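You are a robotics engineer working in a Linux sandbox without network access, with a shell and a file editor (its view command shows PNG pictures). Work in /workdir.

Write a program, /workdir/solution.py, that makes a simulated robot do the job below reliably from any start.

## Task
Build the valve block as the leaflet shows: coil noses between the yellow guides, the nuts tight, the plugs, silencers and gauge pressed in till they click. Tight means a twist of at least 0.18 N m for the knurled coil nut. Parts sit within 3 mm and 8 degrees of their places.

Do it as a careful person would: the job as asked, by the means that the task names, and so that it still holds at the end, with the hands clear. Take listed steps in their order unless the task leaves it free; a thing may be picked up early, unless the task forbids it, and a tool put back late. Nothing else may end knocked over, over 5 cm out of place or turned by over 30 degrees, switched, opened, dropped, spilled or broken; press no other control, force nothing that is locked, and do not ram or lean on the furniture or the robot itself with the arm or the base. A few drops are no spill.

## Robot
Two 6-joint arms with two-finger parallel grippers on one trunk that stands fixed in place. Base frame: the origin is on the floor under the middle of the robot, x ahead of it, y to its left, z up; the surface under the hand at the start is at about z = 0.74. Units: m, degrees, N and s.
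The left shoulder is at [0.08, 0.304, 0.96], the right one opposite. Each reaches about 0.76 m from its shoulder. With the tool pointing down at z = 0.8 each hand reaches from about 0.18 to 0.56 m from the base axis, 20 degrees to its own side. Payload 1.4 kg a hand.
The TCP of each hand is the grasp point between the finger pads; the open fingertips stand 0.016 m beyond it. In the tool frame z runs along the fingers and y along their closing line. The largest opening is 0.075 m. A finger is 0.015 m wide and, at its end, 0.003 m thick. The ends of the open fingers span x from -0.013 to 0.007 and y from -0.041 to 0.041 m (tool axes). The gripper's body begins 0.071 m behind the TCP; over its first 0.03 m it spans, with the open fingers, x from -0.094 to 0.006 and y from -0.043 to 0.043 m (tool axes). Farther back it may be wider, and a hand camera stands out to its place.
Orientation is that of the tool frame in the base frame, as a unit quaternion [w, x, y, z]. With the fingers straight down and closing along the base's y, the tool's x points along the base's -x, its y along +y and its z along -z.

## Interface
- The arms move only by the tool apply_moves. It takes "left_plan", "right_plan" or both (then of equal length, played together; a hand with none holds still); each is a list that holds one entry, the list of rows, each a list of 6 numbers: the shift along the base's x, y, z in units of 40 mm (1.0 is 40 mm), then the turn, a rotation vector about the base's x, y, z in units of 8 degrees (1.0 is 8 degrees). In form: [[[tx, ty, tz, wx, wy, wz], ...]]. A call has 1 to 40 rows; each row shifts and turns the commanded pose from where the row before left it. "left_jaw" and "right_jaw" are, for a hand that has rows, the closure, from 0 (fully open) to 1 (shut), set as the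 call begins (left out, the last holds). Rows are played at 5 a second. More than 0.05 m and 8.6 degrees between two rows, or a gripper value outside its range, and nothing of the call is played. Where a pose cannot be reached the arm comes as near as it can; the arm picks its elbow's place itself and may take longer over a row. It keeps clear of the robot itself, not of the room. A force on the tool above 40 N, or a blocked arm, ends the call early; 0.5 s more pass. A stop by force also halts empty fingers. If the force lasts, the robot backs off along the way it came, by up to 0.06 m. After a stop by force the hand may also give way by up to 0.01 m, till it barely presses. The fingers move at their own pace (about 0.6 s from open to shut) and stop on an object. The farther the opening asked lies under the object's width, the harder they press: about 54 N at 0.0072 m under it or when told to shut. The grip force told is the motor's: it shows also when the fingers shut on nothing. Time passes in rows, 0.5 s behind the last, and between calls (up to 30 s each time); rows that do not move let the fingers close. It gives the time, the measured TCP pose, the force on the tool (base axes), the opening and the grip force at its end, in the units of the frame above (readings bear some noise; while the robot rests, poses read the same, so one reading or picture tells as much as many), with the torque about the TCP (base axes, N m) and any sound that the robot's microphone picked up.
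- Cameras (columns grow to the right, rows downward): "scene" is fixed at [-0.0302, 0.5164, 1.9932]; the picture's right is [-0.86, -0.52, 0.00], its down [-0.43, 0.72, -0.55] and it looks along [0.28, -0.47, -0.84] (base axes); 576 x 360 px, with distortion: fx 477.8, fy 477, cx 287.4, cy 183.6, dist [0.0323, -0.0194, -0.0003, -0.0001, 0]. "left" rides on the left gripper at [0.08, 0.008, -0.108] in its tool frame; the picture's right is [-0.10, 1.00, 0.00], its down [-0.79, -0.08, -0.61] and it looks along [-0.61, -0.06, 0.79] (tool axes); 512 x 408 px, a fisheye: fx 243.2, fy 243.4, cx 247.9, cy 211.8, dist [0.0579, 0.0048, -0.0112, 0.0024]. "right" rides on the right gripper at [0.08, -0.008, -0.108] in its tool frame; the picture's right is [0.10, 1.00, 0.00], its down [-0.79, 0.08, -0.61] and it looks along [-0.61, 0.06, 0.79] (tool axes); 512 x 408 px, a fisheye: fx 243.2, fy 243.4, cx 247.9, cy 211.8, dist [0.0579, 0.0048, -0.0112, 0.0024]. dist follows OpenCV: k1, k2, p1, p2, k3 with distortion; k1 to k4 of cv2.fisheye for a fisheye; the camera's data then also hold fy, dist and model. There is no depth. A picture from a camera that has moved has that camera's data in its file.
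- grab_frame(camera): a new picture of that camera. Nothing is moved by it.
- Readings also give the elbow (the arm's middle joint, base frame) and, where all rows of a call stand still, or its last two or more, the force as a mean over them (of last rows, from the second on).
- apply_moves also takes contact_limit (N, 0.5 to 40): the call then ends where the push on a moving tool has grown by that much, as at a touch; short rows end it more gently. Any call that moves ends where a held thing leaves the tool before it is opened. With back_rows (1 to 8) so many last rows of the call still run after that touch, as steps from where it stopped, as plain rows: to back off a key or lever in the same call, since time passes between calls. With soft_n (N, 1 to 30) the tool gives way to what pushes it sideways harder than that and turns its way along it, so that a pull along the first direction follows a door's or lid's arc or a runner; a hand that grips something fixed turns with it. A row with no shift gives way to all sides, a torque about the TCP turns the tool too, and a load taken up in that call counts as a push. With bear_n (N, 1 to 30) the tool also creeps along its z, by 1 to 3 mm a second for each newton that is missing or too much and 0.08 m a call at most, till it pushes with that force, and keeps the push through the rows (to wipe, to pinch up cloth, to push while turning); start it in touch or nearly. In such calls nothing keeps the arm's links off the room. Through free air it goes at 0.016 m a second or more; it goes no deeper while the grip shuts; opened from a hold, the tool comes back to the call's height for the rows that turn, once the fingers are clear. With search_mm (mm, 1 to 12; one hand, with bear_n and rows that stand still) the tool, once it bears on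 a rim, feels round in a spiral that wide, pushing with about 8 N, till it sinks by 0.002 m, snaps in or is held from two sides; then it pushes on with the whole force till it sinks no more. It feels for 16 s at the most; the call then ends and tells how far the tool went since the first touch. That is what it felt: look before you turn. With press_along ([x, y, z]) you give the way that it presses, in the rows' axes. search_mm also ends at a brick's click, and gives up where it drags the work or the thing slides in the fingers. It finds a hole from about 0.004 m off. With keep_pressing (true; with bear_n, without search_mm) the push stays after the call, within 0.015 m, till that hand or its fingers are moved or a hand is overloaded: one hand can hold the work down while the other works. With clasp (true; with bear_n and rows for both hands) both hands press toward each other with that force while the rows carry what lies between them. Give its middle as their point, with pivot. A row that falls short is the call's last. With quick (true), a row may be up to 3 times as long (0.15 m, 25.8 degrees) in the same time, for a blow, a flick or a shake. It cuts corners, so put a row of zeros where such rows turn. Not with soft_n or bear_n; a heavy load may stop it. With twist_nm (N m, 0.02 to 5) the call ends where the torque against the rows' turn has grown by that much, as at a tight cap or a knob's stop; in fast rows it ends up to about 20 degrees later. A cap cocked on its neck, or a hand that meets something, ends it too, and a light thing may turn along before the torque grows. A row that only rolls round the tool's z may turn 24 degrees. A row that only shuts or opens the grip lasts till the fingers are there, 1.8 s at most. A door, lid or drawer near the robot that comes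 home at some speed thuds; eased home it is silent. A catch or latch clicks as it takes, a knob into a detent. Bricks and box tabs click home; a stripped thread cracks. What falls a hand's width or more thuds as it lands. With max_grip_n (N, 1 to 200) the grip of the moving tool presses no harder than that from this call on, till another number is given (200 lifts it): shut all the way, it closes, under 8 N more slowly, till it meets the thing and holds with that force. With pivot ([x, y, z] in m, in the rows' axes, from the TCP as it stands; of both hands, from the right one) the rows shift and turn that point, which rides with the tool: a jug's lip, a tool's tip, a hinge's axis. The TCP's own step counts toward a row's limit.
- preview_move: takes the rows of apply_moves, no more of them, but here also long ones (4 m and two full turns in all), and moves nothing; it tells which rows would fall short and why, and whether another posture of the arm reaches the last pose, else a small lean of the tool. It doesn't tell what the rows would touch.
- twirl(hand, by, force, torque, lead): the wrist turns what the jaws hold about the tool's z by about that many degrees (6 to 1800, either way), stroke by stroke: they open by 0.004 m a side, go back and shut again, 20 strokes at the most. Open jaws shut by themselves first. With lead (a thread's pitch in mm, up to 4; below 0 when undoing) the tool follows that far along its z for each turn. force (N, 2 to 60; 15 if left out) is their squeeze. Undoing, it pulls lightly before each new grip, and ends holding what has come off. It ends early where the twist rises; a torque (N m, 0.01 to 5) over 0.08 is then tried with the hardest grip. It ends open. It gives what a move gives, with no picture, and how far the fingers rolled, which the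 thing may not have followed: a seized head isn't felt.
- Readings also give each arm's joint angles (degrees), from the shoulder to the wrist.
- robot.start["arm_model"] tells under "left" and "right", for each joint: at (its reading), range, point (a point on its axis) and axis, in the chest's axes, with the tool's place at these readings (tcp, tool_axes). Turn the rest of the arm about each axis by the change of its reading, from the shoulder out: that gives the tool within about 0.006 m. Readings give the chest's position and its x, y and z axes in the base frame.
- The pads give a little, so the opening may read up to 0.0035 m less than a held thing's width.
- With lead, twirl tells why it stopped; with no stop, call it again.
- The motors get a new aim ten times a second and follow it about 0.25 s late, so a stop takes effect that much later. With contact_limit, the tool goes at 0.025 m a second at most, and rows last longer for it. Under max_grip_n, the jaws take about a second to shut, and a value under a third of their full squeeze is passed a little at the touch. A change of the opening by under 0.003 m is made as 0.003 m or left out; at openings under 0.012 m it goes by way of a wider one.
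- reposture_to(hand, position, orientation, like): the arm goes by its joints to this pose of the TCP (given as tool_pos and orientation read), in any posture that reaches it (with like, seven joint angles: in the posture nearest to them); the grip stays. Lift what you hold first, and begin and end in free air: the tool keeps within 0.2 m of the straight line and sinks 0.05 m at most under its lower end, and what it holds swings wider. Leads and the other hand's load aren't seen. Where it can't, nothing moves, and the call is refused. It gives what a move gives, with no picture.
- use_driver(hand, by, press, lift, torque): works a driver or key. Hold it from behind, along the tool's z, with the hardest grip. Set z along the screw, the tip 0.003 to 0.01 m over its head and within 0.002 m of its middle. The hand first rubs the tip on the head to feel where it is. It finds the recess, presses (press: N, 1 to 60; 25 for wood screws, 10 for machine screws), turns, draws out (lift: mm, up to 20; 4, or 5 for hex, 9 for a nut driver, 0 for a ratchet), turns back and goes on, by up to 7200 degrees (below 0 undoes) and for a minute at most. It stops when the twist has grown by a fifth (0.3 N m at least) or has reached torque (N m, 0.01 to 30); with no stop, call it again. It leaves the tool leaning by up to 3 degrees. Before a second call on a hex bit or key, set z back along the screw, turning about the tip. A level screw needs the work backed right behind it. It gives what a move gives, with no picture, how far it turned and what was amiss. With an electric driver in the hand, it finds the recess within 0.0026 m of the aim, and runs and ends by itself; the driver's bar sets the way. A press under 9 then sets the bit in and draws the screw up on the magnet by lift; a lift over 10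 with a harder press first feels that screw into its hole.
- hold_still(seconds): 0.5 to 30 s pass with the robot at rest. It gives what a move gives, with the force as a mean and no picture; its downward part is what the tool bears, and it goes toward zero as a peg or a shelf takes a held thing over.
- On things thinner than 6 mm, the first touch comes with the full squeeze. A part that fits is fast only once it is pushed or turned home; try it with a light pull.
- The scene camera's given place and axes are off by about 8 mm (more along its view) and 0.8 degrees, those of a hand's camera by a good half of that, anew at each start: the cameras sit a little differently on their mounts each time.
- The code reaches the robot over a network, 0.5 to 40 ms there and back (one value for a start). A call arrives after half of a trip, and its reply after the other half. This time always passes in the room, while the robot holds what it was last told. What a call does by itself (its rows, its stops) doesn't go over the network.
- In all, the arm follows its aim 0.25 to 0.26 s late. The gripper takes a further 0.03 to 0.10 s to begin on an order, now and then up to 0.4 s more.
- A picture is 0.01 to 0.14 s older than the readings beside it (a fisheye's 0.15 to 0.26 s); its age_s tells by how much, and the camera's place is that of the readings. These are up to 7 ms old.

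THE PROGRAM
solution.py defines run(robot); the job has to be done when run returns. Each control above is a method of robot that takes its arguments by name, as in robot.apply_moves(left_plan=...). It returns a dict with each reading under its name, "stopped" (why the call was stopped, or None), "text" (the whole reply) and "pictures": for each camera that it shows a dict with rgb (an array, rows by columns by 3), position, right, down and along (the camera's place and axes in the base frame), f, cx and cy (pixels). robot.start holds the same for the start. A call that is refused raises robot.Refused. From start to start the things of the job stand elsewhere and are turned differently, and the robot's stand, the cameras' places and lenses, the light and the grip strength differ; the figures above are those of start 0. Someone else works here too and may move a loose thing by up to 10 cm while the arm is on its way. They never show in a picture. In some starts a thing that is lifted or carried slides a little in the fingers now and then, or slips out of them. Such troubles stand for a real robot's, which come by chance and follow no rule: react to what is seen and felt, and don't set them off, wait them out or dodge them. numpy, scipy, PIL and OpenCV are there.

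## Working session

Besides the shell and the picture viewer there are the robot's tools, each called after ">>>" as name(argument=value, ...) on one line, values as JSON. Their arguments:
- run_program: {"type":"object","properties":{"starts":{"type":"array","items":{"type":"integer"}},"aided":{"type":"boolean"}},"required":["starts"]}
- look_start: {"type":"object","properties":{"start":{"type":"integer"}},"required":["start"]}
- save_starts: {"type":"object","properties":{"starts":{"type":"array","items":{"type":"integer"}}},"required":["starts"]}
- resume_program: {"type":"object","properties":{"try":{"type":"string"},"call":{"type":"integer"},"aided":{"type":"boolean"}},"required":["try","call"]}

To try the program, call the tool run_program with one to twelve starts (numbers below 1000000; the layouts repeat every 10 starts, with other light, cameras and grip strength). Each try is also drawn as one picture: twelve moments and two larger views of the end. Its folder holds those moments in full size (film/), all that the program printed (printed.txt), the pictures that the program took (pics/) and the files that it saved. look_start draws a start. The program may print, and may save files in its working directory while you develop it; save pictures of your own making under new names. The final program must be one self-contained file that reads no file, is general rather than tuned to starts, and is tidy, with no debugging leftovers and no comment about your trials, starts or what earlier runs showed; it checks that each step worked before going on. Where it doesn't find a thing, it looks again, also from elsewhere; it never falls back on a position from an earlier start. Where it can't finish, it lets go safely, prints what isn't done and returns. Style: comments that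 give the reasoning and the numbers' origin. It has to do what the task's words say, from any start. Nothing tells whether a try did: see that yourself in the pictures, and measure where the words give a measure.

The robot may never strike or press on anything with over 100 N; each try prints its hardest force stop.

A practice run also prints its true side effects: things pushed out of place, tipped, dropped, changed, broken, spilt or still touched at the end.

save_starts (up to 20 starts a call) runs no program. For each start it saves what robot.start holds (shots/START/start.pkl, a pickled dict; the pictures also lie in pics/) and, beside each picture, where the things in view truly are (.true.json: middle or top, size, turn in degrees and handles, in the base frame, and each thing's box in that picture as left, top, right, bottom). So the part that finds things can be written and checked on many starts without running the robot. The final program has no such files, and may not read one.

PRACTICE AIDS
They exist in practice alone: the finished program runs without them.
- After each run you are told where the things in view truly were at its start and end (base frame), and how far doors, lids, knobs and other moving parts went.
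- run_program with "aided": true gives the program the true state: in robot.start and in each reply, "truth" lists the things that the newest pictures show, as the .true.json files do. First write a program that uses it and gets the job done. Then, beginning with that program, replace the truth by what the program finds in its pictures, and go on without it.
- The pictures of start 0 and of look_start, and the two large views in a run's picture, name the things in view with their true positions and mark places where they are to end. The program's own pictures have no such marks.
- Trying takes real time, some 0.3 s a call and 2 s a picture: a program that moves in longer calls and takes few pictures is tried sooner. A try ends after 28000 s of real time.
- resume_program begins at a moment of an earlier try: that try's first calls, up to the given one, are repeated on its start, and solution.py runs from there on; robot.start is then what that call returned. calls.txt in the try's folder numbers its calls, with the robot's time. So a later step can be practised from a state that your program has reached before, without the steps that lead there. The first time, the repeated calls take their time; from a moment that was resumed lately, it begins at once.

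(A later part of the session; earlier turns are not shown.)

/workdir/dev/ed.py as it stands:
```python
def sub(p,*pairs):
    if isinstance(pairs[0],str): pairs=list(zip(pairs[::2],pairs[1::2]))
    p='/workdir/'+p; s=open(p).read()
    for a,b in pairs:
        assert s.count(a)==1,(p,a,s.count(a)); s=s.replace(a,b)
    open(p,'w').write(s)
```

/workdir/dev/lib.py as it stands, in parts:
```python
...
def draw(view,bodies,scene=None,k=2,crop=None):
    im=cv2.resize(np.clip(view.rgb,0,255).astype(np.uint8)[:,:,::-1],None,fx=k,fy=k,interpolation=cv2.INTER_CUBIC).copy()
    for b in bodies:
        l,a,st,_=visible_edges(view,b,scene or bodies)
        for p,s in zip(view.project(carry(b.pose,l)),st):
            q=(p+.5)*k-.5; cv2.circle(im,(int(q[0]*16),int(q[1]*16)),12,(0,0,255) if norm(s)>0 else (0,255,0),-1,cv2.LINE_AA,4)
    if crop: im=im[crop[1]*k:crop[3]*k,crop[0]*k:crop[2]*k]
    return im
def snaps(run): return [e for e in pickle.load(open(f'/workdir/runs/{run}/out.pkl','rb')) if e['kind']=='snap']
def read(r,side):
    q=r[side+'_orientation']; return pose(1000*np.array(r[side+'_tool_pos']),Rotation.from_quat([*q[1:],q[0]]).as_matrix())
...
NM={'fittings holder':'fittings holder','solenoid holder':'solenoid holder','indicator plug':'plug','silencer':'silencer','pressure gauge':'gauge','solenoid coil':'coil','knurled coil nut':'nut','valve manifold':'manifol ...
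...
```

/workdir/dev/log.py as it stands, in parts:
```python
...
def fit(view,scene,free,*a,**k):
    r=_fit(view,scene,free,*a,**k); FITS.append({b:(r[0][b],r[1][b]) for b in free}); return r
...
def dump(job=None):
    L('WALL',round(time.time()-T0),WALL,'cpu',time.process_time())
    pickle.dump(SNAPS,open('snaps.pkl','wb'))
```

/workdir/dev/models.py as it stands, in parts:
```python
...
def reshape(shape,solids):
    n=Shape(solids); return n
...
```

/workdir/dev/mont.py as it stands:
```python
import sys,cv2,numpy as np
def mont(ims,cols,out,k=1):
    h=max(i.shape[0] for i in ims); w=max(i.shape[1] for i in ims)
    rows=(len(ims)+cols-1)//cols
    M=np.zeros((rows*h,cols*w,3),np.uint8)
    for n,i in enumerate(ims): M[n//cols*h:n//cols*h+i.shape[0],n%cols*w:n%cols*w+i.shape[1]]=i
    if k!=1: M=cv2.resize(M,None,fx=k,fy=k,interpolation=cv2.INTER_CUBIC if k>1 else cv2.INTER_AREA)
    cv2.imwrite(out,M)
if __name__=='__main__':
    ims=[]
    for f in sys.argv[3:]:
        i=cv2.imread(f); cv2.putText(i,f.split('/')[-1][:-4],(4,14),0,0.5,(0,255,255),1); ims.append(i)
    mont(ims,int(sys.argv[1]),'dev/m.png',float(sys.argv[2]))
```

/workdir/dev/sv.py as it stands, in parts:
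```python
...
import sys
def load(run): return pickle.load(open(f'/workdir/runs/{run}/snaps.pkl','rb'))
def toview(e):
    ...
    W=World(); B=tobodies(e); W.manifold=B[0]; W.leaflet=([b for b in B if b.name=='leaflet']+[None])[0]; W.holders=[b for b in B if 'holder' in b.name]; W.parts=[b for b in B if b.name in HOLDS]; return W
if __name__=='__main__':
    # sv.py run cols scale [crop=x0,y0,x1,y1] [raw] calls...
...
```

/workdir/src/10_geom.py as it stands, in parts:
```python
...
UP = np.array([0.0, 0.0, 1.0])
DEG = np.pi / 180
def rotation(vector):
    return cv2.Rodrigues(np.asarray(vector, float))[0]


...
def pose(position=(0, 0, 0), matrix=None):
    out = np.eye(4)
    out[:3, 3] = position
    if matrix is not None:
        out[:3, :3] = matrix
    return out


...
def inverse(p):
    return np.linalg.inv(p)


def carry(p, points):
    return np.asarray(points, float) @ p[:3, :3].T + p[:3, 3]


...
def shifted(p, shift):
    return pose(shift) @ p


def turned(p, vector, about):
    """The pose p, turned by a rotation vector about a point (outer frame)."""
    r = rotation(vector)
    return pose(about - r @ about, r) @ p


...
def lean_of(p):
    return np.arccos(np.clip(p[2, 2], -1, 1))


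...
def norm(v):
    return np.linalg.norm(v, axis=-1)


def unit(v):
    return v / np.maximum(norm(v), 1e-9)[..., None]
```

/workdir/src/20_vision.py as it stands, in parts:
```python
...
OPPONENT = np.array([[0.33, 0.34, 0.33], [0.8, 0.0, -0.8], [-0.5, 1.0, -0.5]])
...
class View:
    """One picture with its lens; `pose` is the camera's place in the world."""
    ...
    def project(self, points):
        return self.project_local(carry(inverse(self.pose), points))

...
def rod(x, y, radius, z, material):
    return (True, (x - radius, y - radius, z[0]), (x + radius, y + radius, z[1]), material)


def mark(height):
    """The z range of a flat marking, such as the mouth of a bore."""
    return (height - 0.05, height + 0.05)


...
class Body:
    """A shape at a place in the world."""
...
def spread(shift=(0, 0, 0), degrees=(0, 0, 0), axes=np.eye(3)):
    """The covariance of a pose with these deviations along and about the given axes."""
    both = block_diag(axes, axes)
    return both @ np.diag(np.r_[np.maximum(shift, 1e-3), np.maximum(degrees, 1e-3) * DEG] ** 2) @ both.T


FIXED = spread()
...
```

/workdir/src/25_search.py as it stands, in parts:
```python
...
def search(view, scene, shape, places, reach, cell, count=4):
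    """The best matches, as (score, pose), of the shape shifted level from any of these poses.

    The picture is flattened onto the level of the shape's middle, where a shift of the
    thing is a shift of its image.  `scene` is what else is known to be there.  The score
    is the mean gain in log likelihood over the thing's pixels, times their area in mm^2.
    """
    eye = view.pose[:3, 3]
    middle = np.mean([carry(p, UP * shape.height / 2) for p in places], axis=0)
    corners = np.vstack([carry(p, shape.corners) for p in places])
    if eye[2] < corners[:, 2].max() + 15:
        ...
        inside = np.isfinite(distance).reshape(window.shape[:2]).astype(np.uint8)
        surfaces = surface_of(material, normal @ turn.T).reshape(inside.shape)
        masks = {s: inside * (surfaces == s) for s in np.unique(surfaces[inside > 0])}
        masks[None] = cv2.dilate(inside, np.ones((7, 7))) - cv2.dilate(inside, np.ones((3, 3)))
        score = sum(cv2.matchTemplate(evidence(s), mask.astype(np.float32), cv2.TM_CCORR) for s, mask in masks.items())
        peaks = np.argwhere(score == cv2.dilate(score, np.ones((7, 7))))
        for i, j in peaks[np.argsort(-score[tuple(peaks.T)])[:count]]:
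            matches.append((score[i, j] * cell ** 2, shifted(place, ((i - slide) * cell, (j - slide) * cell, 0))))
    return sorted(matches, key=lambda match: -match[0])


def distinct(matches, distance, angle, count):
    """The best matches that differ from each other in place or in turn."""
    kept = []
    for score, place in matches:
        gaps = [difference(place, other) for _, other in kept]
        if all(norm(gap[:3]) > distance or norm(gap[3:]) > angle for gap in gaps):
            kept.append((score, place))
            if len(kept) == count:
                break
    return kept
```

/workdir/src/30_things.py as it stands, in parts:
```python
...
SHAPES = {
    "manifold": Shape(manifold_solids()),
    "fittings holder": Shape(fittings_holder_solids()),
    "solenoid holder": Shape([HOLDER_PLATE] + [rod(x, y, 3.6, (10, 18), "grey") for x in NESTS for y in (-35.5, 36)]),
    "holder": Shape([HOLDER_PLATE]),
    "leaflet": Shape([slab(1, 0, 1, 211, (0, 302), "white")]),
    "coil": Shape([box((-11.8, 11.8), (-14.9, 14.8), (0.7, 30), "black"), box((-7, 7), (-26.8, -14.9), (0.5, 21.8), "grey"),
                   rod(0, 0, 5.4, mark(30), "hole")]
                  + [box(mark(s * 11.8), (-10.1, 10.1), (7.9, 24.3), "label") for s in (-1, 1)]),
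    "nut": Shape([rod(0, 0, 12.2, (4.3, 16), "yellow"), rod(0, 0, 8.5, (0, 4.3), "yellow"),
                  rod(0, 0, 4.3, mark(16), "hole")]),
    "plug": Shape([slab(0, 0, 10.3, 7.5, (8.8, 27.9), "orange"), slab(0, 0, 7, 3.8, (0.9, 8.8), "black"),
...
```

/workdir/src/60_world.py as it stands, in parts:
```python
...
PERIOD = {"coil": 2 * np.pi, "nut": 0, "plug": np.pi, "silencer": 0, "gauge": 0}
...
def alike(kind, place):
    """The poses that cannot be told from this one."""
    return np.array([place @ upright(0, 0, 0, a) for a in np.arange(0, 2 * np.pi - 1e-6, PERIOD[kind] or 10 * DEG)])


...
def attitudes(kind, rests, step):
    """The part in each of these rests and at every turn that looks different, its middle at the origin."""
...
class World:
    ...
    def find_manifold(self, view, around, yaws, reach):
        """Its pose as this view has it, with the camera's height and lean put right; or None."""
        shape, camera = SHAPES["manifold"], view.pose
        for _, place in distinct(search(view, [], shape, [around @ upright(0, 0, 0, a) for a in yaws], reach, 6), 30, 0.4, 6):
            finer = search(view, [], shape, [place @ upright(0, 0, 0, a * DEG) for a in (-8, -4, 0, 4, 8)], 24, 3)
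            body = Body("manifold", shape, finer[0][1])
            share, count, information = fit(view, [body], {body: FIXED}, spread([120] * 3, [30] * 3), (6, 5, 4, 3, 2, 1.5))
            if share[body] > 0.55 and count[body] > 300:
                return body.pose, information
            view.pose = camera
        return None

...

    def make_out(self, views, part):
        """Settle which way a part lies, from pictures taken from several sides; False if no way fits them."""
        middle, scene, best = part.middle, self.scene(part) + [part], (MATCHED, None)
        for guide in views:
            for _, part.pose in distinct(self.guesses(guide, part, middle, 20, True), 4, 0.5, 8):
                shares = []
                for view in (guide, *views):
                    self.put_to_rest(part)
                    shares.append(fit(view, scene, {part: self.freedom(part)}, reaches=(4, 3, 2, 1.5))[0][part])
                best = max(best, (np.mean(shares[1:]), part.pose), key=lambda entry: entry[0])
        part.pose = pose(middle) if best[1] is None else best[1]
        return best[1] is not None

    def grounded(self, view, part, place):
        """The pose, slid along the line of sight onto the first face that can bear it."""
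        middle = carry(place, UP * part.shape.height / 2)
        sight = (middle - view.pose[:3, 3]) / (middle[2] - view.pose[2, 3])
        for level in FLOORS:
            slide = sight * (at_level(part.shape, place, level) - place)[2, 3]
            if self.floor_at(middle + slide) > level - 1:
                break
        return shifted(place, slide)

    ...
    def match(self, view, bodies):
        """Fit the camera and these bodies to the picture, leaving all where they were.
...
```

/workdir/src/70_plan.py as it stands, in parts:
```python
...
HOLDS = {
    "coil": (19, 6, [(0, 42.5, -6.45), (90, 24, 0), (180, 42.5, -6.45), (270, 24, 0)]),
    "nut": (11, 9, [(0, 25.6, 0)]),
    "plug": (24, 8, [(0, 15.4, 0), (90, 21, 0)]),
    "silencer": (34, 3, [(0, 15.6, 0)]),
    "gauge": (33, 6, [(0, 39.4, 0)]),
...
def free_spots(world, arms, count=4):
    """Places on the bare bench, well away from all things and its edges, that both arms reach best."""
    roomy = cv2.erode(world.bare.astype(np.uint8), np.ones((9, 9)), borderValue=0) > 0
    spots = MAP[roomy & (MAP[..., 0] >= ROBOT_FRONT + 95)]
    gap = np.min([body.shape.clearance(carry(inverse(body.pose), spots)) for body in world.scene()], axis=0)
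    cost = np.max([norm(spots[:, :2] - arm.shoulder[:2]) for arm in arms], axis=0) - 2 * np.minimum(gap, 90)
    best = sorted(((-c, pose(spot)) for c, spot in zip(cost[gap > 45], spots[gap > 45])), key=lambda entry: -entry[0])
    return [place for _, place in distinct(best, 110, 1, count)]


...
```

>>> run_program(starts=[20,21,23,24,26,29], aided=true)

```text
start 20: the program ran to its end; ended at 487 s after 269 calls; force stops 0; side effects: none; picture: runs/017_start20/film.png
truly, at the start (base frame, m): valve manifold middle [0.448, -0.192, 0.791], turned 7.0 degrees; solenoid coil middle [0.538, 0.142, 0.765], turned -73.0 degrees; solenoid coil middle [0.555, 0.085, 0.765], turned -73.0 degrees; solenoid coil middle [0.572, 0.027, 0.765], turned -73.0 degrees; knurled coil nut middle [0.474, 0.123, 0.758], turned -73.0 degrees; knurled coil nut middle [0.492, 0.066, 0.758], turned -73.0 degrees; knurled coil nut middle [0.509, 0.023, 0.759], turned 107.0 degrees; indicator plug middle [0.455, -0.372, 0.764], turned -90.0 degrees; indicator plug middle [0.445, -0.417, 0.764], turned -118.0 degrees; indicator plug middle [0.443, -0.496, 0.764], turned 96.0 degrees; silencer middle [0.521, -0.372, 0.773], turned -90.0 degrees; silencer middle [0.522, -0.432, 0.773], turned -90.0 degrees; pressure gauge middle [0.522, -0.492, 0.771], turned -90.0 degrees; fittings holder middle [0.492, -0.432, 0.752], turned -90.0 degrees; solenoid holder middle [0.526, 0.076, 0.749], turned -73.0 degrees
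truly, at the end (base frame, m): valve manifold middle [0.448, -0.192, 0.791], turned 7.0 degrees; solenoid coil middle [0.532, 0.125, 0.769], turned -76.0 degrees; solenoid coil middle [0.539, -0.002, 0.765], turned -56.0 degrees; solenoid coil middle [0.561, -0.032, 0.752], turned 60.0 degrees; knurled coil nut middle [0.474, 0.123, 0.758], turned -73.0 degrees; knurled coil nut middle [0.482, 0.013, 0.758], turned -82.0 degrees; knurled coil nut middle [0.468, -0.076, 0.748], turned -173.0 degrees; indicator plug middle [0.462, -0.27, 0.752], turned 99.0 degrees; indicator plug middle [0.415, -0.367, 0.754], turned -114.0 degrees; indicator plug middle [0.454, -0.402, 0.76], turned 143.0 degrees; silencer middle [0.554, -0.26, 0.763], turned -97.0 degrees; silencer middle [0.598, -0.339, 0.748], turned 14.0 degrees; pressure gauge middle [0.516, -0.602, 0.76], turned -65.0 degrees; solenoid holder middle [0.526, 0.076, 0.749], turned -73.0 degrees; fittings holder middle [0.492, -0.432, 0.752], turned -90.0 degrees
Not done: 3 of 3 coils.
Not done: 3 of 3 nuts.
Not done: 3 of 3 plugs.
Not done: 2 of 2 silencers.
Not done: 1 of 1 gauges.
home 0

start 21: the program ran to its end; ended at 589 s after 304 calls; force stops 0; side effects: none; picture: runs/017_start21/film.png
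truly, at the start (base frame, m): valve manifold middle [0.53, 0.104, 0.791], turned 99.0 degrees; solenoid coil middle [0.598, 0.462, 0.765], turned -70.0 degrees; solenoid coil middle [0.618, 0.406, 0.765], turned -70.0 degrees; solenoid coil middle [0.639, 0.349, 0.765], turned -70.0 degrees; knurled coil nut middle [0.541, 0.462, 0.758], turned -47.0 degrees; knurled coil nut middle [0.556, 0.383, 0.758], turned -70.0 degrees; knurled coil nut middle [0.577, 0.327, 0.758], turned -70.0 degrees; indicator plug middle [0.435, -0.125, 0.764], turned -74.0 degrees; indicator plug middle [0.452, -0.182, 0.764], turned -74.0 degrees; indicator plug middle [0.469, -0.24, 0.764], turned -74.0 degrees; silencer middle [0.498, -0.106, 0.773], turned -74.0 degrees; silencer middle [0.515, -0.163, 0.773], turned -74.0 degrees; pressure gauge middle [0.532, -0.221, 0.771], turned -74.0 degrees; fittings holder middle [0.486, -0.172, 0.752], turned -74.0 degrees; solenoid holder middle [0.59, 0.396, 0.749], turned -70.0 degrees
truly, at the end (base frame, m): valve manifold middle [0.53, 0.104, 0.791], turned 99.0 degrees; solenoid coil middle [0.572, 0.428, 0.765], turned -78.0 degrees; solenoid coil middle [0.594, 0.377, 0.765], turned -78.0 degrees; solenoid coil middle [0.446, 0.263, 0.755], turned -59.0 degrees; knurled coil nut middle [0.496, 0.385, 0.748], turned -135.0 degrees; knurled coil nut middle [0.549, 0.385, 0.761], turned -66.0 degrees; knurled coil nut middle [0.517, 0.2, 0.788], turned -65.0 degrees; indicator plug middle [0.419, -0.054, 0.754], turned 131.0 degrees; indicator plug middle [0.453, -0.184, 0.768], turned -66.0 degrees; indicator plug middle [0.419, -0.087, 0.751], turned 42.0 degrees; silencer middle [0.464, -0.067, 0.751], turned -150.0 degrees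; silencer middle [0.515, -0.14, 0.773], turned -65.0 degrees; pressure gauge middle [0.583, -0.14, 0.755], turned 69.0 degrees; fittings holder middle [0.486, -0.172, 0.752], turned -73.0 degrees
Not done: 3 of 3 coils.
Not done: 3 of 3 nuts.
Not done: 3 of 3 plugs.
Not done: 2 of 2 silencers.
Not done: 1 of 1 gauges.
home 0

start 23: the program ran to its end; ended at 594 s after 300 calls; force stops 0; side effects: none; picture: runs/017_start23/film.png
truly, at the start (base frame, m): valve manifold middle [0.548, 0.109, 0.791], turned 94.0 degrees; solenoid coil middle [0.649, 0.446, 0.765], turned -103.0 degrees; solenoid coil middle [0.636, 0.388, 0.765], turned -103.0 degrees; solenoid coil middle [0.622, 0.329, 0.765], turned -103.0 degrees; knurled coil nut middle [0.564, 0.447, 0.758], turned -176.0 degrees; knurled coil nut middle [0.571, 0.403, 0.758], turned -103.0 degrees; knurled coil nut middle [0.558, 0.344, 0.758], turned -103.0 degrees; indicator plug middle [0.443, -0.126, 0.764], turned -77.0 degrees; indicator plug middle [0.441, -0.204, 0.764], turned 158.0 degrees; indicator plug middle [0.469, -0.243, 0.764], turned -77.0 degrees; silencer middle [0.507, -0.112, 0.773], turned -77.0 degrees; silencer middle [0.521, -0.17, 0.773], turned -77.0 degrees; pressure gauge middle [0.534, -0.229, 0.771], turned -77.0 degrees; fittings holder middle [0.491, -0.177, 0.752], turned -77.0 degrees
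truly, at the end (base frame, m): valve manifold middle [0.548, 0.109, 0.791], turned 94.0 degrees; solenoid coil middle [0.638, 0.443, 0.77], turned -103.0 degrees; solenoid coil middle [0.615, 0.357, 0.762], turned -34.0 degrees; solenoid coil middle [0.576, 0.24, 0.765], turned -107.0 degrees; knurled coil nut middle [0.559, 0.442, 0.758], turned -172.0 degrees; knurled coil nut middle [0.558, 0.392, 0.758], turned -77.0 degrees; knurled coil nut middle [0.538, 0.278, 0.748], turned 95.0 degrees; indicator plug middle [0.452, -0.157, 0.764], turned 106.0 degrees; indicator plug middle [0.439, -0.2, 0.764], turned 158.0 degrees; indicator plug middle [0.389, -0.097, 0.751], turned -101.0 degrees; silencer middle [0.526, -0.125, 0.763], turned -108.0 degrees; silencer middle [0.591, -0.139, 0.748], turned -83.0 degrees; pressure gauge middle [0.527, -0.23, 0.784], turned -77.0 degrees; fittings holder middle [0.491, -0.177, 0.752], turned -77.0 degrees; solenoid holder middle [0.606, 0.395, 0.749], turned -103.0 degrees
Not done: 3 of 3 coils.
Not done: 3 of 3 nuts.
Not done: 3 of 3 plugs.
Not done: 2 of 2 silencers.
Not done: 1 of 1 gauges.
home 0

start 24: the program ran to its end; ended at 536 s after 290 calls; force stops 0; side effects: none; picture: runs/017_start24/film.png
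truly, at the start (base frame, m): valve manifold middle [0.546, -0.014, 0.791], turned -127.0 degrees; solenoid coil middle [0.544, 0.328, 0.765], turned -158.0 degrees; solenoid coil middle [0.523, 0.284, 0.765], turned -122.0 degrees; solenoid coil middle [0.491, 0.233, 0.765], turned -122.0 degrees; knurled coil nut middle [0.499, 0.369, 0.758], turned -122.0 degrees; knurled coil nut middle [0.448, 0.321, 0.758], turned 79.0 degrees; knurled coil nut middle [0.435, 0.268, 0.758], turned -122.0 degrees; indicator plug middle [0.561, -0.243, 0.764], turned -99.0 degrees; indicator plug middle [0.552, -0.302, 0.764], turned -99.0 degrees; indicator plug middle [0.543, -0.361, 0.764], turned -99.0 degrees; silencer middle [0.627, -0.253, 0.773], turned -99.0 degrees; silencer middle [0.617, -0.313, 0.773], turned -99.0 degrees; pressure gauge middle [0.608, -0.372, 0.771], turned -99.0 degrees; solenoid holder middle [0.498, 0.299, 0.749], turned -122.0 degrees; fittings holder middle [0.588, -0.308, 0.752], turned -99.0 degrees
truly, at the end (base frame, m): valve manifold middle [0.546, -0.014, 0.791], turned -127.0 degrees; solenoid coil middle [0.547, 0.321, 0.765], turned -123.0 degrees; solenoid coil middle [0.566, 0.204, 0.755], turned -124.0 degrees; solenoid coil middle [0.466, 0.228, 0.765], turned -144.0 degrees; knurled coil nut middle [0.531, 0.307, 0.763], turned 147.0 degrees; knurled coil nut middle [0.449, 0.306, 0.758], turned 69.0 degrees; knurled coil nut middle [0.452, 0.264, 0.763], turned -162.0 degrees; indicator plug middle [0.579, -0.241, 0.76], turned -100.0 degrees; indicator plug middle [0.512, -0.312, 0.754], turned -10.0 degrees; indicator plug middle [0.576, -0.367, 0.764], turned -104.0 degrees; silencer middle [0.693, -0.148, 0.748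], turned -141.0 degrees; silencer middle [0.614, -0.27, 0.758], turned -161.0 degrees; pressure gauge middle [0.584, -0.274, 0.77], turned -159.0 degrees; solenoid holder middle [0.498, 0.3, 0.749], turned -122.0 degrees; fittings holder middle [0.587, -0.308, 0.752], turned -99.0 degrees
Not done: 3 of 3 coils.
Not done: 3 of 3 nuts.
Not done: 3 of 3 plugs.
Not done: 2 of 2 silencers.
Not done: 1 of 1 gauges.
home 0

start 26: the program ran to its end; ended at 550 s after 276 calls; force stops 0; side effects: none; picture: runs/017_start26/film.png
truly, at the start (base frame, m): valve manifold middle [0.454, -0.18, 0.791], turned 157.0 degrees; solenoid coil middle [0.565, 0.172, 0.765], turned -59.0 degrees; solenoid coil middle [0.586, 0.11, 0.765], turned -116.0 degrees; solenoid coil middle [0.627, 0.069, 0.765], turned -59.0 degrees; knurled coil nut middle [0.514, 0.153, 0.759], turned -87.0 degrees; knurled coil nut middle [0.539, 0.087, 0.758], turned -59.0 degrees; knurled coil nut middle [0.57, 0.035, 0.758], turned -59.0 degrees; indicator plug middle [0.442, -0.346, 0.764], turned 161.0 degrees; indicator plug middle [0.425, -0.403, 0.764], turned -89.0 degrees; indicator plug middle [0.426, -0.463, 0.764], turned -89.0 degrees; silencer middle [0.489, -0.342, 0.773], turned -89.0 degrees; silencer middle [0.489, -0.386, 0.773], turned -47.0 degrees; pressure gauge middle [0.492, -0.462, 0.771], turned -89.0 degrees; fittings holder middle [0.461, -0.403, 0.752], turned -89.0 degrees; solenoid holder middle [0.57, 0.105, 0.749], turned -59.0 degrees
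truly, at the end (base frame, m): valve manifold middle [0.454, -0.18, 0.791], turned 157.0 degrees; solenoid coil middle [0.548, 0.18, 0.768], turned -49.0 degrees; solenoid coil middle [0.58, 0.107, 0.765], turned -116.0 degrees; solenoid coil middle [0.61, 0.064, 0.769], turned -64.0 degrees; knurled coil nut middle [0.514, 0.153, 0.759], turned -87.0 degrees; knurled coil nut middle [0.529, 0.095, 0.76], turned -60.0 degrees; knurled coil nut middle [0.564, 0.04, 0.761], turned -66.0 degrees; indicator plug middle [0.45, -0.306, 0.751], turned 176.0 degrees; indicator plug middle [0.355, -0.361, 0.748], turned 18.0 degrees; indicator plug middle [0.465, -0.544, 0.748], turned 66.0 degrees; silencer middle [0.383, -0.32, 0.748], turned 130.0 degrees; silencer middle [0.445, -0.342, 0.758], turned 24.0 degrees; pressure gauge middle [0.532, -0.407, 0.761], turned -33.0 degrees; fittings holder middle [0.46, -0.403, 0.752], turned -89.0 degrees; solenoid holder middle [0.57, 0.105, 0.749], turned -59.0 degrees
Not done: 3 of 3 coils.
Not done: 3 of 3 nuts.
Not done: 3 of 3 plugs.
Not done: 2 of 2 silencers.
Not done: 1 of 1 gauges.
home 0

start 29: the program ran to its end; ended at 473 s after 250 calls; force stops 0; side effects: none; picture: runs/017_start29/film.png
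truly, at the start (base frame, m): valve manifold middle [0.5, -0.156, 0.791], turned 158.0 degrees; solenoid coil middle [0.572, 0.2, 0.765], turned -102.0 degrees; solenoid coil middle [0.559, 0.142, 0.765], turned -102.0 degrees; solenoid coil middle [0.546, 0.083, 0.765], turned -102.0 degrees; knurled coil nut middle [0.507, 0.214, 0.758], turned -102.0 degrees; knurled coil nut middle [0.494, 0.156, 0.758], turned -102.0 degrees; knurled coil nut middle [0.49, 0.112, 0.758], turned 72.0 degrees; indicator plug middle [0.574, -0.334, 0.764], turned -89.0 degrees; indicator plug middle [0.574, -0.394, 0.764], turned -89.0 degrees; indicator plug middle [0.575, -0.454, 0.764], turned -89.0 degrees; silencer middle [0.64, -0.333, 0.773], turned -89.0 degrees; silencer middle [0.64, -0.393, 0.773], turned -89.0 degrees; pressure gauge middle [0.641, -0.453, 0.771], turned -89.0 degrees; solenoid holder middle [0.529, 0.148, 0.749], turned -102.0 degrees
truly, at the end (base frame, m): valve manifold middle [0.5, -0.156, 0.791], turned 158.0 degrees; solenoid coil middle [0.553, 0.18, 0.765], turned -113.0 degrees; solenoid coil middle [0.468, 0.079, 0.765], turned -159.0 degrees; solenoid coil middle [0.537, -0.056, 0.752], turned -68.0 degrees; knurled coil nut middle [0.507, 0.214, 0.758], turned -102.0 degrees; knurled coil nut middle [0.494, 0.156, 0.758], turned -102.0 degrees; knurled coil nut middle [0.556, 0.008, 0.748], turned -77.0 degrees; indicator plug middle [0.557, -0.267, 0.751], turned -170.0 degrees; indicator plug middle [0.743, -0.301, 0.751], turned -6.0 degrees; indicator plug middle [0.585, -0.293, 0.754], turned 79.0 degrees; silencer middle [0.656, -0.258, 0.748], turned 94.0 degrees; silencer middle [0.597, -0.359, 0.758], turned -38.0 degrees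; pressure gauge middle [0.652, -0.424, 0.77], turned -63.0 degrees; solenoid holder middle [0.529, 0.148, 0.749], turned -102.0 degrees
Not done: 3 of 3 coils.
Not done: 3 of 3 nuts.
Not done: 3 of 3 plugs.
Not done: 2 of 2 silencers.
Not done: 1 of 1 gauges.
home 0
```

```bash
cd /workdir/dev; cat sv.py | head -20; grep -h "TROUBLE\|GONE\|Traceback" ../runs/017*/log.txt | cut -c1-100; cat > drops.py <<'E'
from lib import *
def view_of(s):
    v=View.__new__(View); v.focal,v.centre,v.dist=s['lens']; v.pose=s['cam']; v.rgb=cv2.imdecode(s['rgb'],1).astype(np.float32); v.image=v.rgb@OPPONENT.T.astype(np.float32)
    v.free=np.unpackbits(s['free'])[:408*512].reshape(408,512)>0; v.q=s['q']; return v
def world_of(s):
    W=World(); U=[Body(n,SHAPES[n],p,st) for n,p,st in s['bodies']]
    W.manifold=U[0]; W.leaflet=next((b for b in U if b.name=='leaflet'),None); W.holders=[b for b in U if 'holder' in b.name]; W.parts=[b for b in U if b.name in HOLDS]; return W
def drops(pattern='017_*'):
    out=[]
    for d in sorted(glob.glob(f'/workdir/runs/{pattern}')):
        S=pickle.load(open(d+'/snaps.pkl','rb'))
        for key in dict.fromkeys(s['tag'][:2] for s in S if s['tag']):
            G=[s for s in S if s['tag'] and s['tag'][:2]==key]; first=[s for s in G if s['tag'][2]=='first']; close=[s for s in G if s['tag'][2]=='close']
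            if len(close)<3: continue
            s=close[-1]; C=s['bodies'][0][1]@inverse(s['M']); c=s['tag'][3]
            t=min((t for x in G for t in x['truth'] if NM.get(t['name'])==key[0]),key=lambda t:norm(carry(C,np.array(t['centre'])*1e3)-c))
            out.append(dict(name=d[-2:]+key[0][:2]+str(key[1]),kind=key[0],first=first,close=close,centre=c,tilt=t['tilt'],yaw=t['yaw']))
    return out
def crop(v,c,bodies=(),scene=None,h=40,k=2):
    u,w=np.clip(v.project(c).round().astype(int),h,(511-h,407-h)); return draw(v,bodies,scene,k,(u-h,w-h,u+h,w+h))
if __name__=='__main__':
    D=drops(); pickle.dump(D,open('/tmp/drops.pkl','wb')); ims=[]
    for d in D:
        im=crop(view_of(d['close'][2]),d['centre'],h=40,k=2).copy(); cv2.putText(im,f"{d['name']} {d['tilt']} {d['centre'][2]:.0f}",(2,12),0,.42,(255,255,255),1); ims.append(im)
    print(len(D)); mont(ims,11,'m.png')
E
python3 drops.py
```

```text
from lib import *
import sys
def load(run): return pickle.load(open(f'/workdir/runs/{run}/snaps.pkl','rb'))
def toview(e):
    v=View.__new__(View); v.focal,v.centre,v.dist=e['lens']; v.pose=e['cam']; v.rgb=cv2.imdecode(e['rgb'],1).astype(np.float32); v.image=v.rgb@OPPONENT.T.astype(np.float32)
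    v.free=np.unpackbits(e['free']).reshape(v.rgb.shape[:2])>0; return v
def tobodies(e):
    out=[]
    for n,p,s in e['bodies']: b=Body(n,SHAPES[n],p); b.state=s; out.append(b)
    return out
def toworld(e):
    W=World(); B=tobodies(e); W.manifold=B[0]; W.leaflet=([b for b in B if b.name=='leaflet']+[None])[0]; W.holders=[b for b in B if 'holder' in b.name]; W.parts=[b for b in B if b.name in HOLDS]; return W
if __name__=='__main__':
    # sv.py run cols scale [crop=x0,y0,x1,y1] [raw] calls...
    S=load(sys.argv[1]); cols=int(sys.argv[2]); k=int(sys.argv[3]); crop=None; ims=[]; raw=False
    for a in sys.argv[4:]:
        if a.startswith('crop='): crop=list(map(int,a[5:].split(','))); continue
        if a=='raw': raw=not raw; continue
        e=min(S,key=lambda e:abs(e['n']-int(a))); B=tobodies(e)
        im=draw(toview(e),[] if raw else B,B,k=k,crop=crop).copy(); cv2.putText(im,str(e['n']),(4,16),0,0.6,(0,255,255),2); ims.append(im)
[80 164] TROUBLE the fingers missed the coil
67
```

View /workdir/dev/m.png

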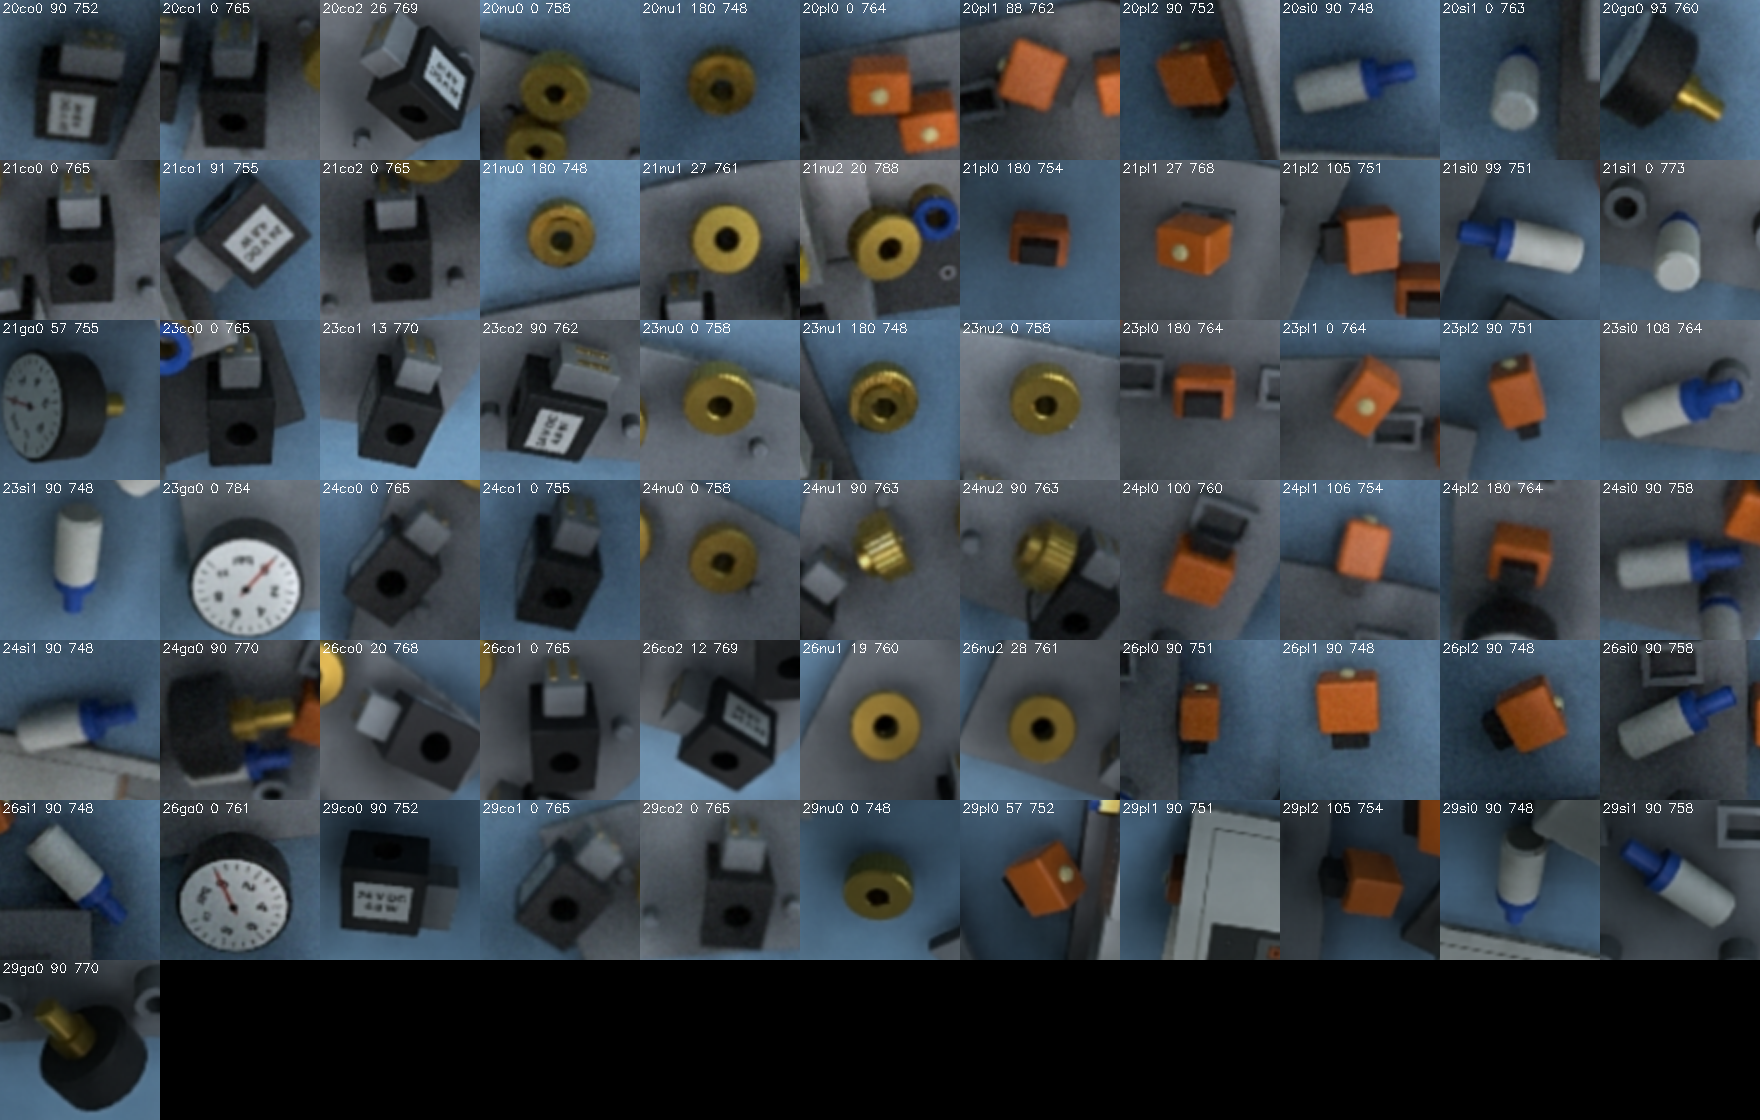

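```bash
cd /workdir/dev; cp -r ../src src_ctx7; python3 - <<'E'
from ed import sub
sub('src/25_search.py','''    """The best matches, as (score, pose), of the shape shifted level from any of these poses.
''','''    """The best matches, as (score, pose), of the shape shifted level from each of these poses in turn.
''','''    return sorted(matches, key=lambda match: -match[0])
''','''    return matches
''','''    for score, place in matches:
        gaps''','''    for score, place in sorted(matches, key=lambda match: -match[0]):
        gaps''')
sub('src/70_plan.py','''    best = sorted(((-c, pose(spot)) for c, spot in zip(cost[gap > 45], spots[gap > 45])), key=lambda entry: -entry[0])
    return [place for _, place in distinct(best, 110, 1, count)]''','''    return [place for _, place in distinct(zip(-cost[gap > 45], map(pose, spots[gap > 45])), 110, 1, count)]''')
sub('src/30_things.py','''                   rod(0, 0, 5.4, mark(30), "hole")]
''','''                   rod(0, 0, 5.4, mark(30), "hole"), rod(0, 0, 5.4, mark(0.7), "hole")]
''','''                  rod(0, 0, 4.3, mark(16), "hole")]),''','''                  rod(0, 0, 4.3, mark(16), "hole"), rod(0, 0, 4.3, mark(0), "hole")]),''')
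s=open('/workdir/src/60_world.py').read()
a=s.index('    def make_out('); b=s.index('    def grounded(')
s=s[:a]+'''    def crossed(self, views, part, places, reach):
        """Each pose, with its score, moved to where the lines of sight to its best matches cross."""
        tables = [(view.pose[:3, 3], search(view, self.scene(part), part.shape, places, reach, 1.3, 1)) for view in views]
        tables, half = [(eye, table) for eye, table in tables if table], UP * part.shape.height / 2
        matches = []
        for k, place in enumerate(places):
            middle = carry(place, half)
            sights = [(eye - middle, unit(carry(table[k][1], half) - eye)) for eye, table in tables]
            # A slight pull to the old place settles the distance where the lines are all alike.
            normal = sum(np.eye(3) - np.outer(sight, sight) for _, sight in sights) + 0.02 * np.eye(3)
            shift = np.linalg.solve(normal, sum((eye - sight * (sight @ eye) for eye, sight in sights), np.zeros(3)))
            matches.append((sum(table[k][0] for _, table in tables), shifted(place, shift)))
        return matches

    def make_out(self, views, part):
        """Settle how a part lies, leaning or not, from pictures of several sides; gives the share of edges found."""
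        spins = np.arange(0, PERIOD[part.name] or 1e-3, 30 * DEG)
        rests = [pose(matrix=rotation((0, tilt * DEG, 0)) @ rotation(UP * spin))
                 for tilt in range(0, 181, 30) for spin in (spins if tilt % 180 else [0])]
        matches = self.crossed(views, part, [shifted(turn, part.middle) for turn in attitudes(part.name, rests, 30)], 20)
        scene, cameras, best = self.scene(part) + [part], [view.pose for view in views], (0, part.pose)
        self.debug = []
        for _, part.pose in distinct(matches, 6, 40 * DEG, 8):
            for step in (12, 6):
                turns = np.array(list(itertools.product((-step, 0, step), repeat=3))) * DEG
                score, part.pose = max(self.crossed(views, part, [turned(part.pose, turn, part.middle) for turn in turns], 4),
                                       key=lambda match: match[0])
            fit(views[0], scene, {part: spread([2] * 3, [5] * 3)}, block_diag(*[spread([1] * 3, [0.1] * 3)] * len(views)),
                (4, 3, 2, 1.5), views[1:])
            found = np.array([[result[part] for result in fit(view, scene, {part: FIXED}, reaches=[1.5])[:2]] for view in views])
            share = found[:, 0] @ found[:, 1] / (found[:, 1].sum() + 10)
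            self.debug.append((share, score, part.pose))
            best = max(best, (share, part.pose), key=lambda entry: entry[0])
            for view, camera in zip(views, cameras):
                view.pose = camera
        part.pose = best[1]
        return best[0]

'''+s[b:]
s=s.replace('''            body = Body("manifold", shape, finer[0][1])''','''            body = Body("manifold", shape, max(finer, key=lambda match: match[0])[1])''')
open('/workdir/src/60_world.py','w').write(s)
E
cat > t45.py <<'E'
from drops import *
D=pickle.load(open('/tmp/drops.pkl','rb')); rng=np.random.default_rng(0); out={}
HT=dict(plug=14,silencer=23,gauge=21,coil=15,nut=8)
for d in D[int(sys.argv[1])::2]:
    if len(sys.argv)>2 and not any(a in d['name'] for a in sys.argv[2:]): continue
    W=world_of(d['close'][-1]); V=[view_of(s) for s in d['close']]; k=d['kind']; t0=time.time()
    part=Body(k,SHAPES[k],pose(d['centre']+rng.normal(size=3)*4-UP*HT[k]),'lost'); sh=W.make_out(V,part)
    def desc(p): return lean_of(p)/DEG-d['tilt'],norm(carry(p,(0,-6.3*(k=='coil'),HT[k]))-d['centre'])
    ok=lambda p:abs(desc(p)[0])<13 and desc(p)[1]<5
    good=max([(s,c) for s,c,p in W.debug if ok(p)]+[(0,0)]); bad=max([(s,c) for s,c,p in W.debug if not ok(p)]+[(0,0)])
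    print(d['name'],d['tilt'],'OK ' if ok(part.pose) else 'BAD','%.0f %.1f'%desc(part.pose),'good %.2f %.0f bad %.2f %.0f'%(*good,*bad),round(time.time()-t0),flush=True); out[d['name']]=W.debug
pickle.dump(out,open(f'/tmp/mo{sys.argv[1]}.pkl','wb'))
E
export OMP_NUM_THREADS=1; (timeout 570 python3 t45.py 0 > /tmp/a.txt 2>&1 & timeout 570 python3 t45.py 1 > /tmp/b.txt 2>&1; wait; cat /tmp/a.txt /tmp/b.txt | sort -k1.3,1.4 -s)
```

```text
20co0 90 OK  1 1.5 good 0.77 13179 bad 0.46 7383 29
20co2 26 BAD -0 5.1 good 0.85 6229 bad 0.87 6765 21
21co1 91 OK  1 2.0 good 0.80 9576 bad 0.53 4785 20
23co1 13 OK  1 3.1 good 0.82 10100 bad 0.64 8206 33
24co1 0 OK  0 1.4 good 0.76 10615 bad 0.55 6264 25
26co0 20 OK  1 4.9 good 0.83 4574 bad 0.83 4698 21
26co2 12 OK  -1 3.7 good 0.89 12948 bad 0.70 10405 32
29co1 0 OK  2 3.2 good 0.84 5723 bad 0.73 5540 19
20co1 0 OK  0 2.9 good 0.83 10334 bad 0.77 8081 27
21co0 0 OK  0 3.0 good 0.86 7387 bad 0.56 6322 21
21co2 0 OK  1 2.8 good 0.89 7803 bad 0.78 6772 27
23co0 0 BAD 114 11.5 good 0.00 0 bad 0.51 4251 25
23co2 90 OK  0 2.0 good 0.77 8253 bad 0.35 4622 31
24co0 0 OK  1 1.5 good 0.81 6424 bad 0.76 5004 25
26co1 0 OK  1 3.0 good 0.81 10144 bad 0.71 7937 26
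29co0 90 OK  -0 1.5 good 0.90 11284 bad 0.54 5802 26
29co2 0 BAD 1 5.3 good 0.00 0 bad 0.75 7516 22
20ga0 93 OK  0 2.6 good 0.54 5324 bad 0.37 1126 9
21ga0 57 OK  3 2.8 good 0.77 8870 bad 0.27 494 9
23ga0 0 OK  3 4.7 good 0.84 9913 bad 0.78 9397 7
26ga0 0 OK  3 2.8 good 0.84 10536 bad 0.00 0 7
29ga0 90 OK  -2 2.6 good 0.61 13729 bad 0.29 9282 12
24ga0 90 OK  -0 1.9 good 0.54 8231 bad 0.29 7177 9
20nu1 180 OK  -1 2.4 good 0.87 3429 bad 0.80 3589 5
21nu0 180 OK  -1 4.6 good 0.88 3520 bad 0.79 3682 4
21nu2 20 OK  -1 1.7 good 0.81 4988 bad 0.63 4347 4
23nu0 0 OK  5 4.0 good 0.84 5109 bad 0.56 4385 4
23nu2 0 OK  5 3.6 good 0.79 4038 bad 0.60 3512 4
24nu1 90 OK  1 4.7 good 0.67 3081 bad 0.41 2534 4
26nu2 28 OK  -3 2.2 good 0.76 4857 bad 0.52 4229 5
29nu0 0 OK  3 1.1 good 0.77 5818 bad 0.52 4373 5
20nu0 0 OK  3 1.5 good 0.69 5028 bad 0.45 4449 4
21nu1 27 BAD -1 5.3 good 0.00 0 bad 0.89 5321 5
23nu1 180 OK  -2 3.3 good 0.86 3272 bad 0.76 3396 4
24nu0 0 OK  5 3.2 good 0.86 3678 bad 0.67 3392 4
24nu2 90 OK  -1 2.5 good 0.60 3514 bad 0.43 2536 5
26nu1 19 OK  -1 4.2 good 0.92 5420 bad 0.77 4834 4
20pl1 88 OK  -0 1.4 good 0.56 4508 bad 0.55 4282 7
21pl1 27 OK  1 1.3 good 0.78 4526 bad 0.61 4222 8
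23pl1 0 BAD 1 5.2 good 0.74 4652 bad 0.75 4664 7
24pl0 100 OK  -5 1.6 good 0.72 5523 bad 0.58 5501 8
24pl2 180 OK  -1 2.6 good 0.62 3716 bad 0.40 3376 8
26pl1 90 BAD 2 6.6 good 0.00 0 bad 0.77 5452 6
29pl1 90 BAD 11 6.9 good 0.00 0 bad 0.48 1308 11
20pl0 0 OK  3 0.7 good 0.69 4409 bad 0.45 3722 7
20pl2 90 OK  1 1.5 good 0.72 4504 bad 0.48 3709 7
21pl0 180 OK  -2 0.8 good 0.75 2214 bad 0.63 1480 8
21pl2 105 OK  -2 0.9 good 0.70 4828 bad 0.44 3491 8
23pl0 180 OK  -2 2.7 good 0.62 2288 bad 0.42 1584 7
23pl2 90 OK  -1 3.5 good 0.72 4273 bad 0.50 3596 9
24pl1 106 OK  -3 1.6 good 0.68 3121 bad 0.57 2836 8
26pl0 90 OK  1 2.3 good 0.75 3835 bad 0.59 3360 7
26pl2 90 OK  2 2.6 good 0.80 5041 bad 0.00 0 6
29pl0 57 OK  -2 1.4 good 0.85 5121 bad 0.51 4280 7
29pl2 105 OK  0 1.8 good 0.81 5632 bad 0.00 0 7
20si0 90 OK  -0 1.4 good 0.58 5596 bad 0.37 2510 5
21si0 99 OK  -1 2.4 good 0.70 6421 bad 0.43 2889 6
23si0 108 OK  -0 0.6 good 0.74 4369 bad 0.58 3594 5
24si1 90 OK  -1 2.6 good 0.65 7483 bad 0.30 4650 8
26si0 90 OK  2 3.4 good 0.84 3909 bad 0.52 1981 5
29si0 90 OK  0 1.1 good 0.80 5305 bad 0.48 1277 6
20si1 0 OK  1 2.5 good 0.62 3702 bad 0.00 0 5
21si1 0 OK  1 1.9 good 0.83 2776 bad 0.00 0 6
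23si1 90 OK  -0 2.5 good 0.57 5868 bad 0.35 2527 6
24si0 90 OK  -0 2.0 good 0.73 4579 bad 0.45 2740 6
26si1 90 OK  -1 3.0 good 0.62 5452 bad 0.38 3818 5
29si1 90 OK  1 1.9 good 0.82 4965 bad 0.45 2568 5
```

```bash
cd /workdir/dev; cat > t46.py <<'E'
from drops import *
D=pickle.load(open('/tmp/drops.pkl','rb')); R={**pickle.load(open('/tmp/mo0.pkl','rb')),**pickle.load(open('/tmp/mo1.pkl','rb'))}; ims=[]
for d in D:
    r=R[d['name']]; best=max(r,key=lambda e:e[0]); other=max([e[:2] for e in r if e[2][:3,2]@best[2][:3,2]<.7]+[(0,0)])
    if best[0]-other[0]<.17: print(d['name'],d['tilt'],'%.2f %.0f vs %.2f %.0f'%(*best[:2],*other))
    if d['name'] in sys.argv[1:]:
        W=world_of(d['close'][-1]); b=Body(d['kind'],SHAPES[d['kind']],best[2])
        ims+=[crop(view_of(s),d['centre'],W.scene()+[b],W.scene()+[b],h=60,k=3) for s in d['close']]
mont(ims,3,'m.png')
E
python3 t46.py 23co0 20nu1
```

```text
20co1 0 0.83 10334 vs 0.68 7836
20nu1 180 0.87 3429 vs 0.80 3589
20pl1 88 0.56 4508 vs 0.55 4282
20ga0 93 0.54 5324 vs 0.37 1126
21co1 91 0.80 9576 vs 0.64 6751
21co2 0 0.89 7803 vs 0.75 6433
21nu0 180 0.88 3520 vs 0.79 3682
21pl0 180 0.75 2214 vs 0.63 1480
23co0 0 0.51 4251 vs 0.47 4213
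23nu1 180 0.86 3272 vs 0.76 3396
24co0 0 0.81 6424 vs 0.70 6074
24nu2 90 0.60 3514 vs 0.43 2536
24pl0 100 0.72 5523 vs 0.58 4819
24pl1 106 0.68 3121 vs 0.57 2836
26co0 20 0.83 4574 vs 0.70 4691
26co1 0 0.81 10144 vs 0.67 7238
26nu1 19 0.92 5420 vs 0.77 4834
26pl0 90 0.75 3835 vs 0.59 3360
29co1 0 0.84 5723 vs 0.73 5540
```

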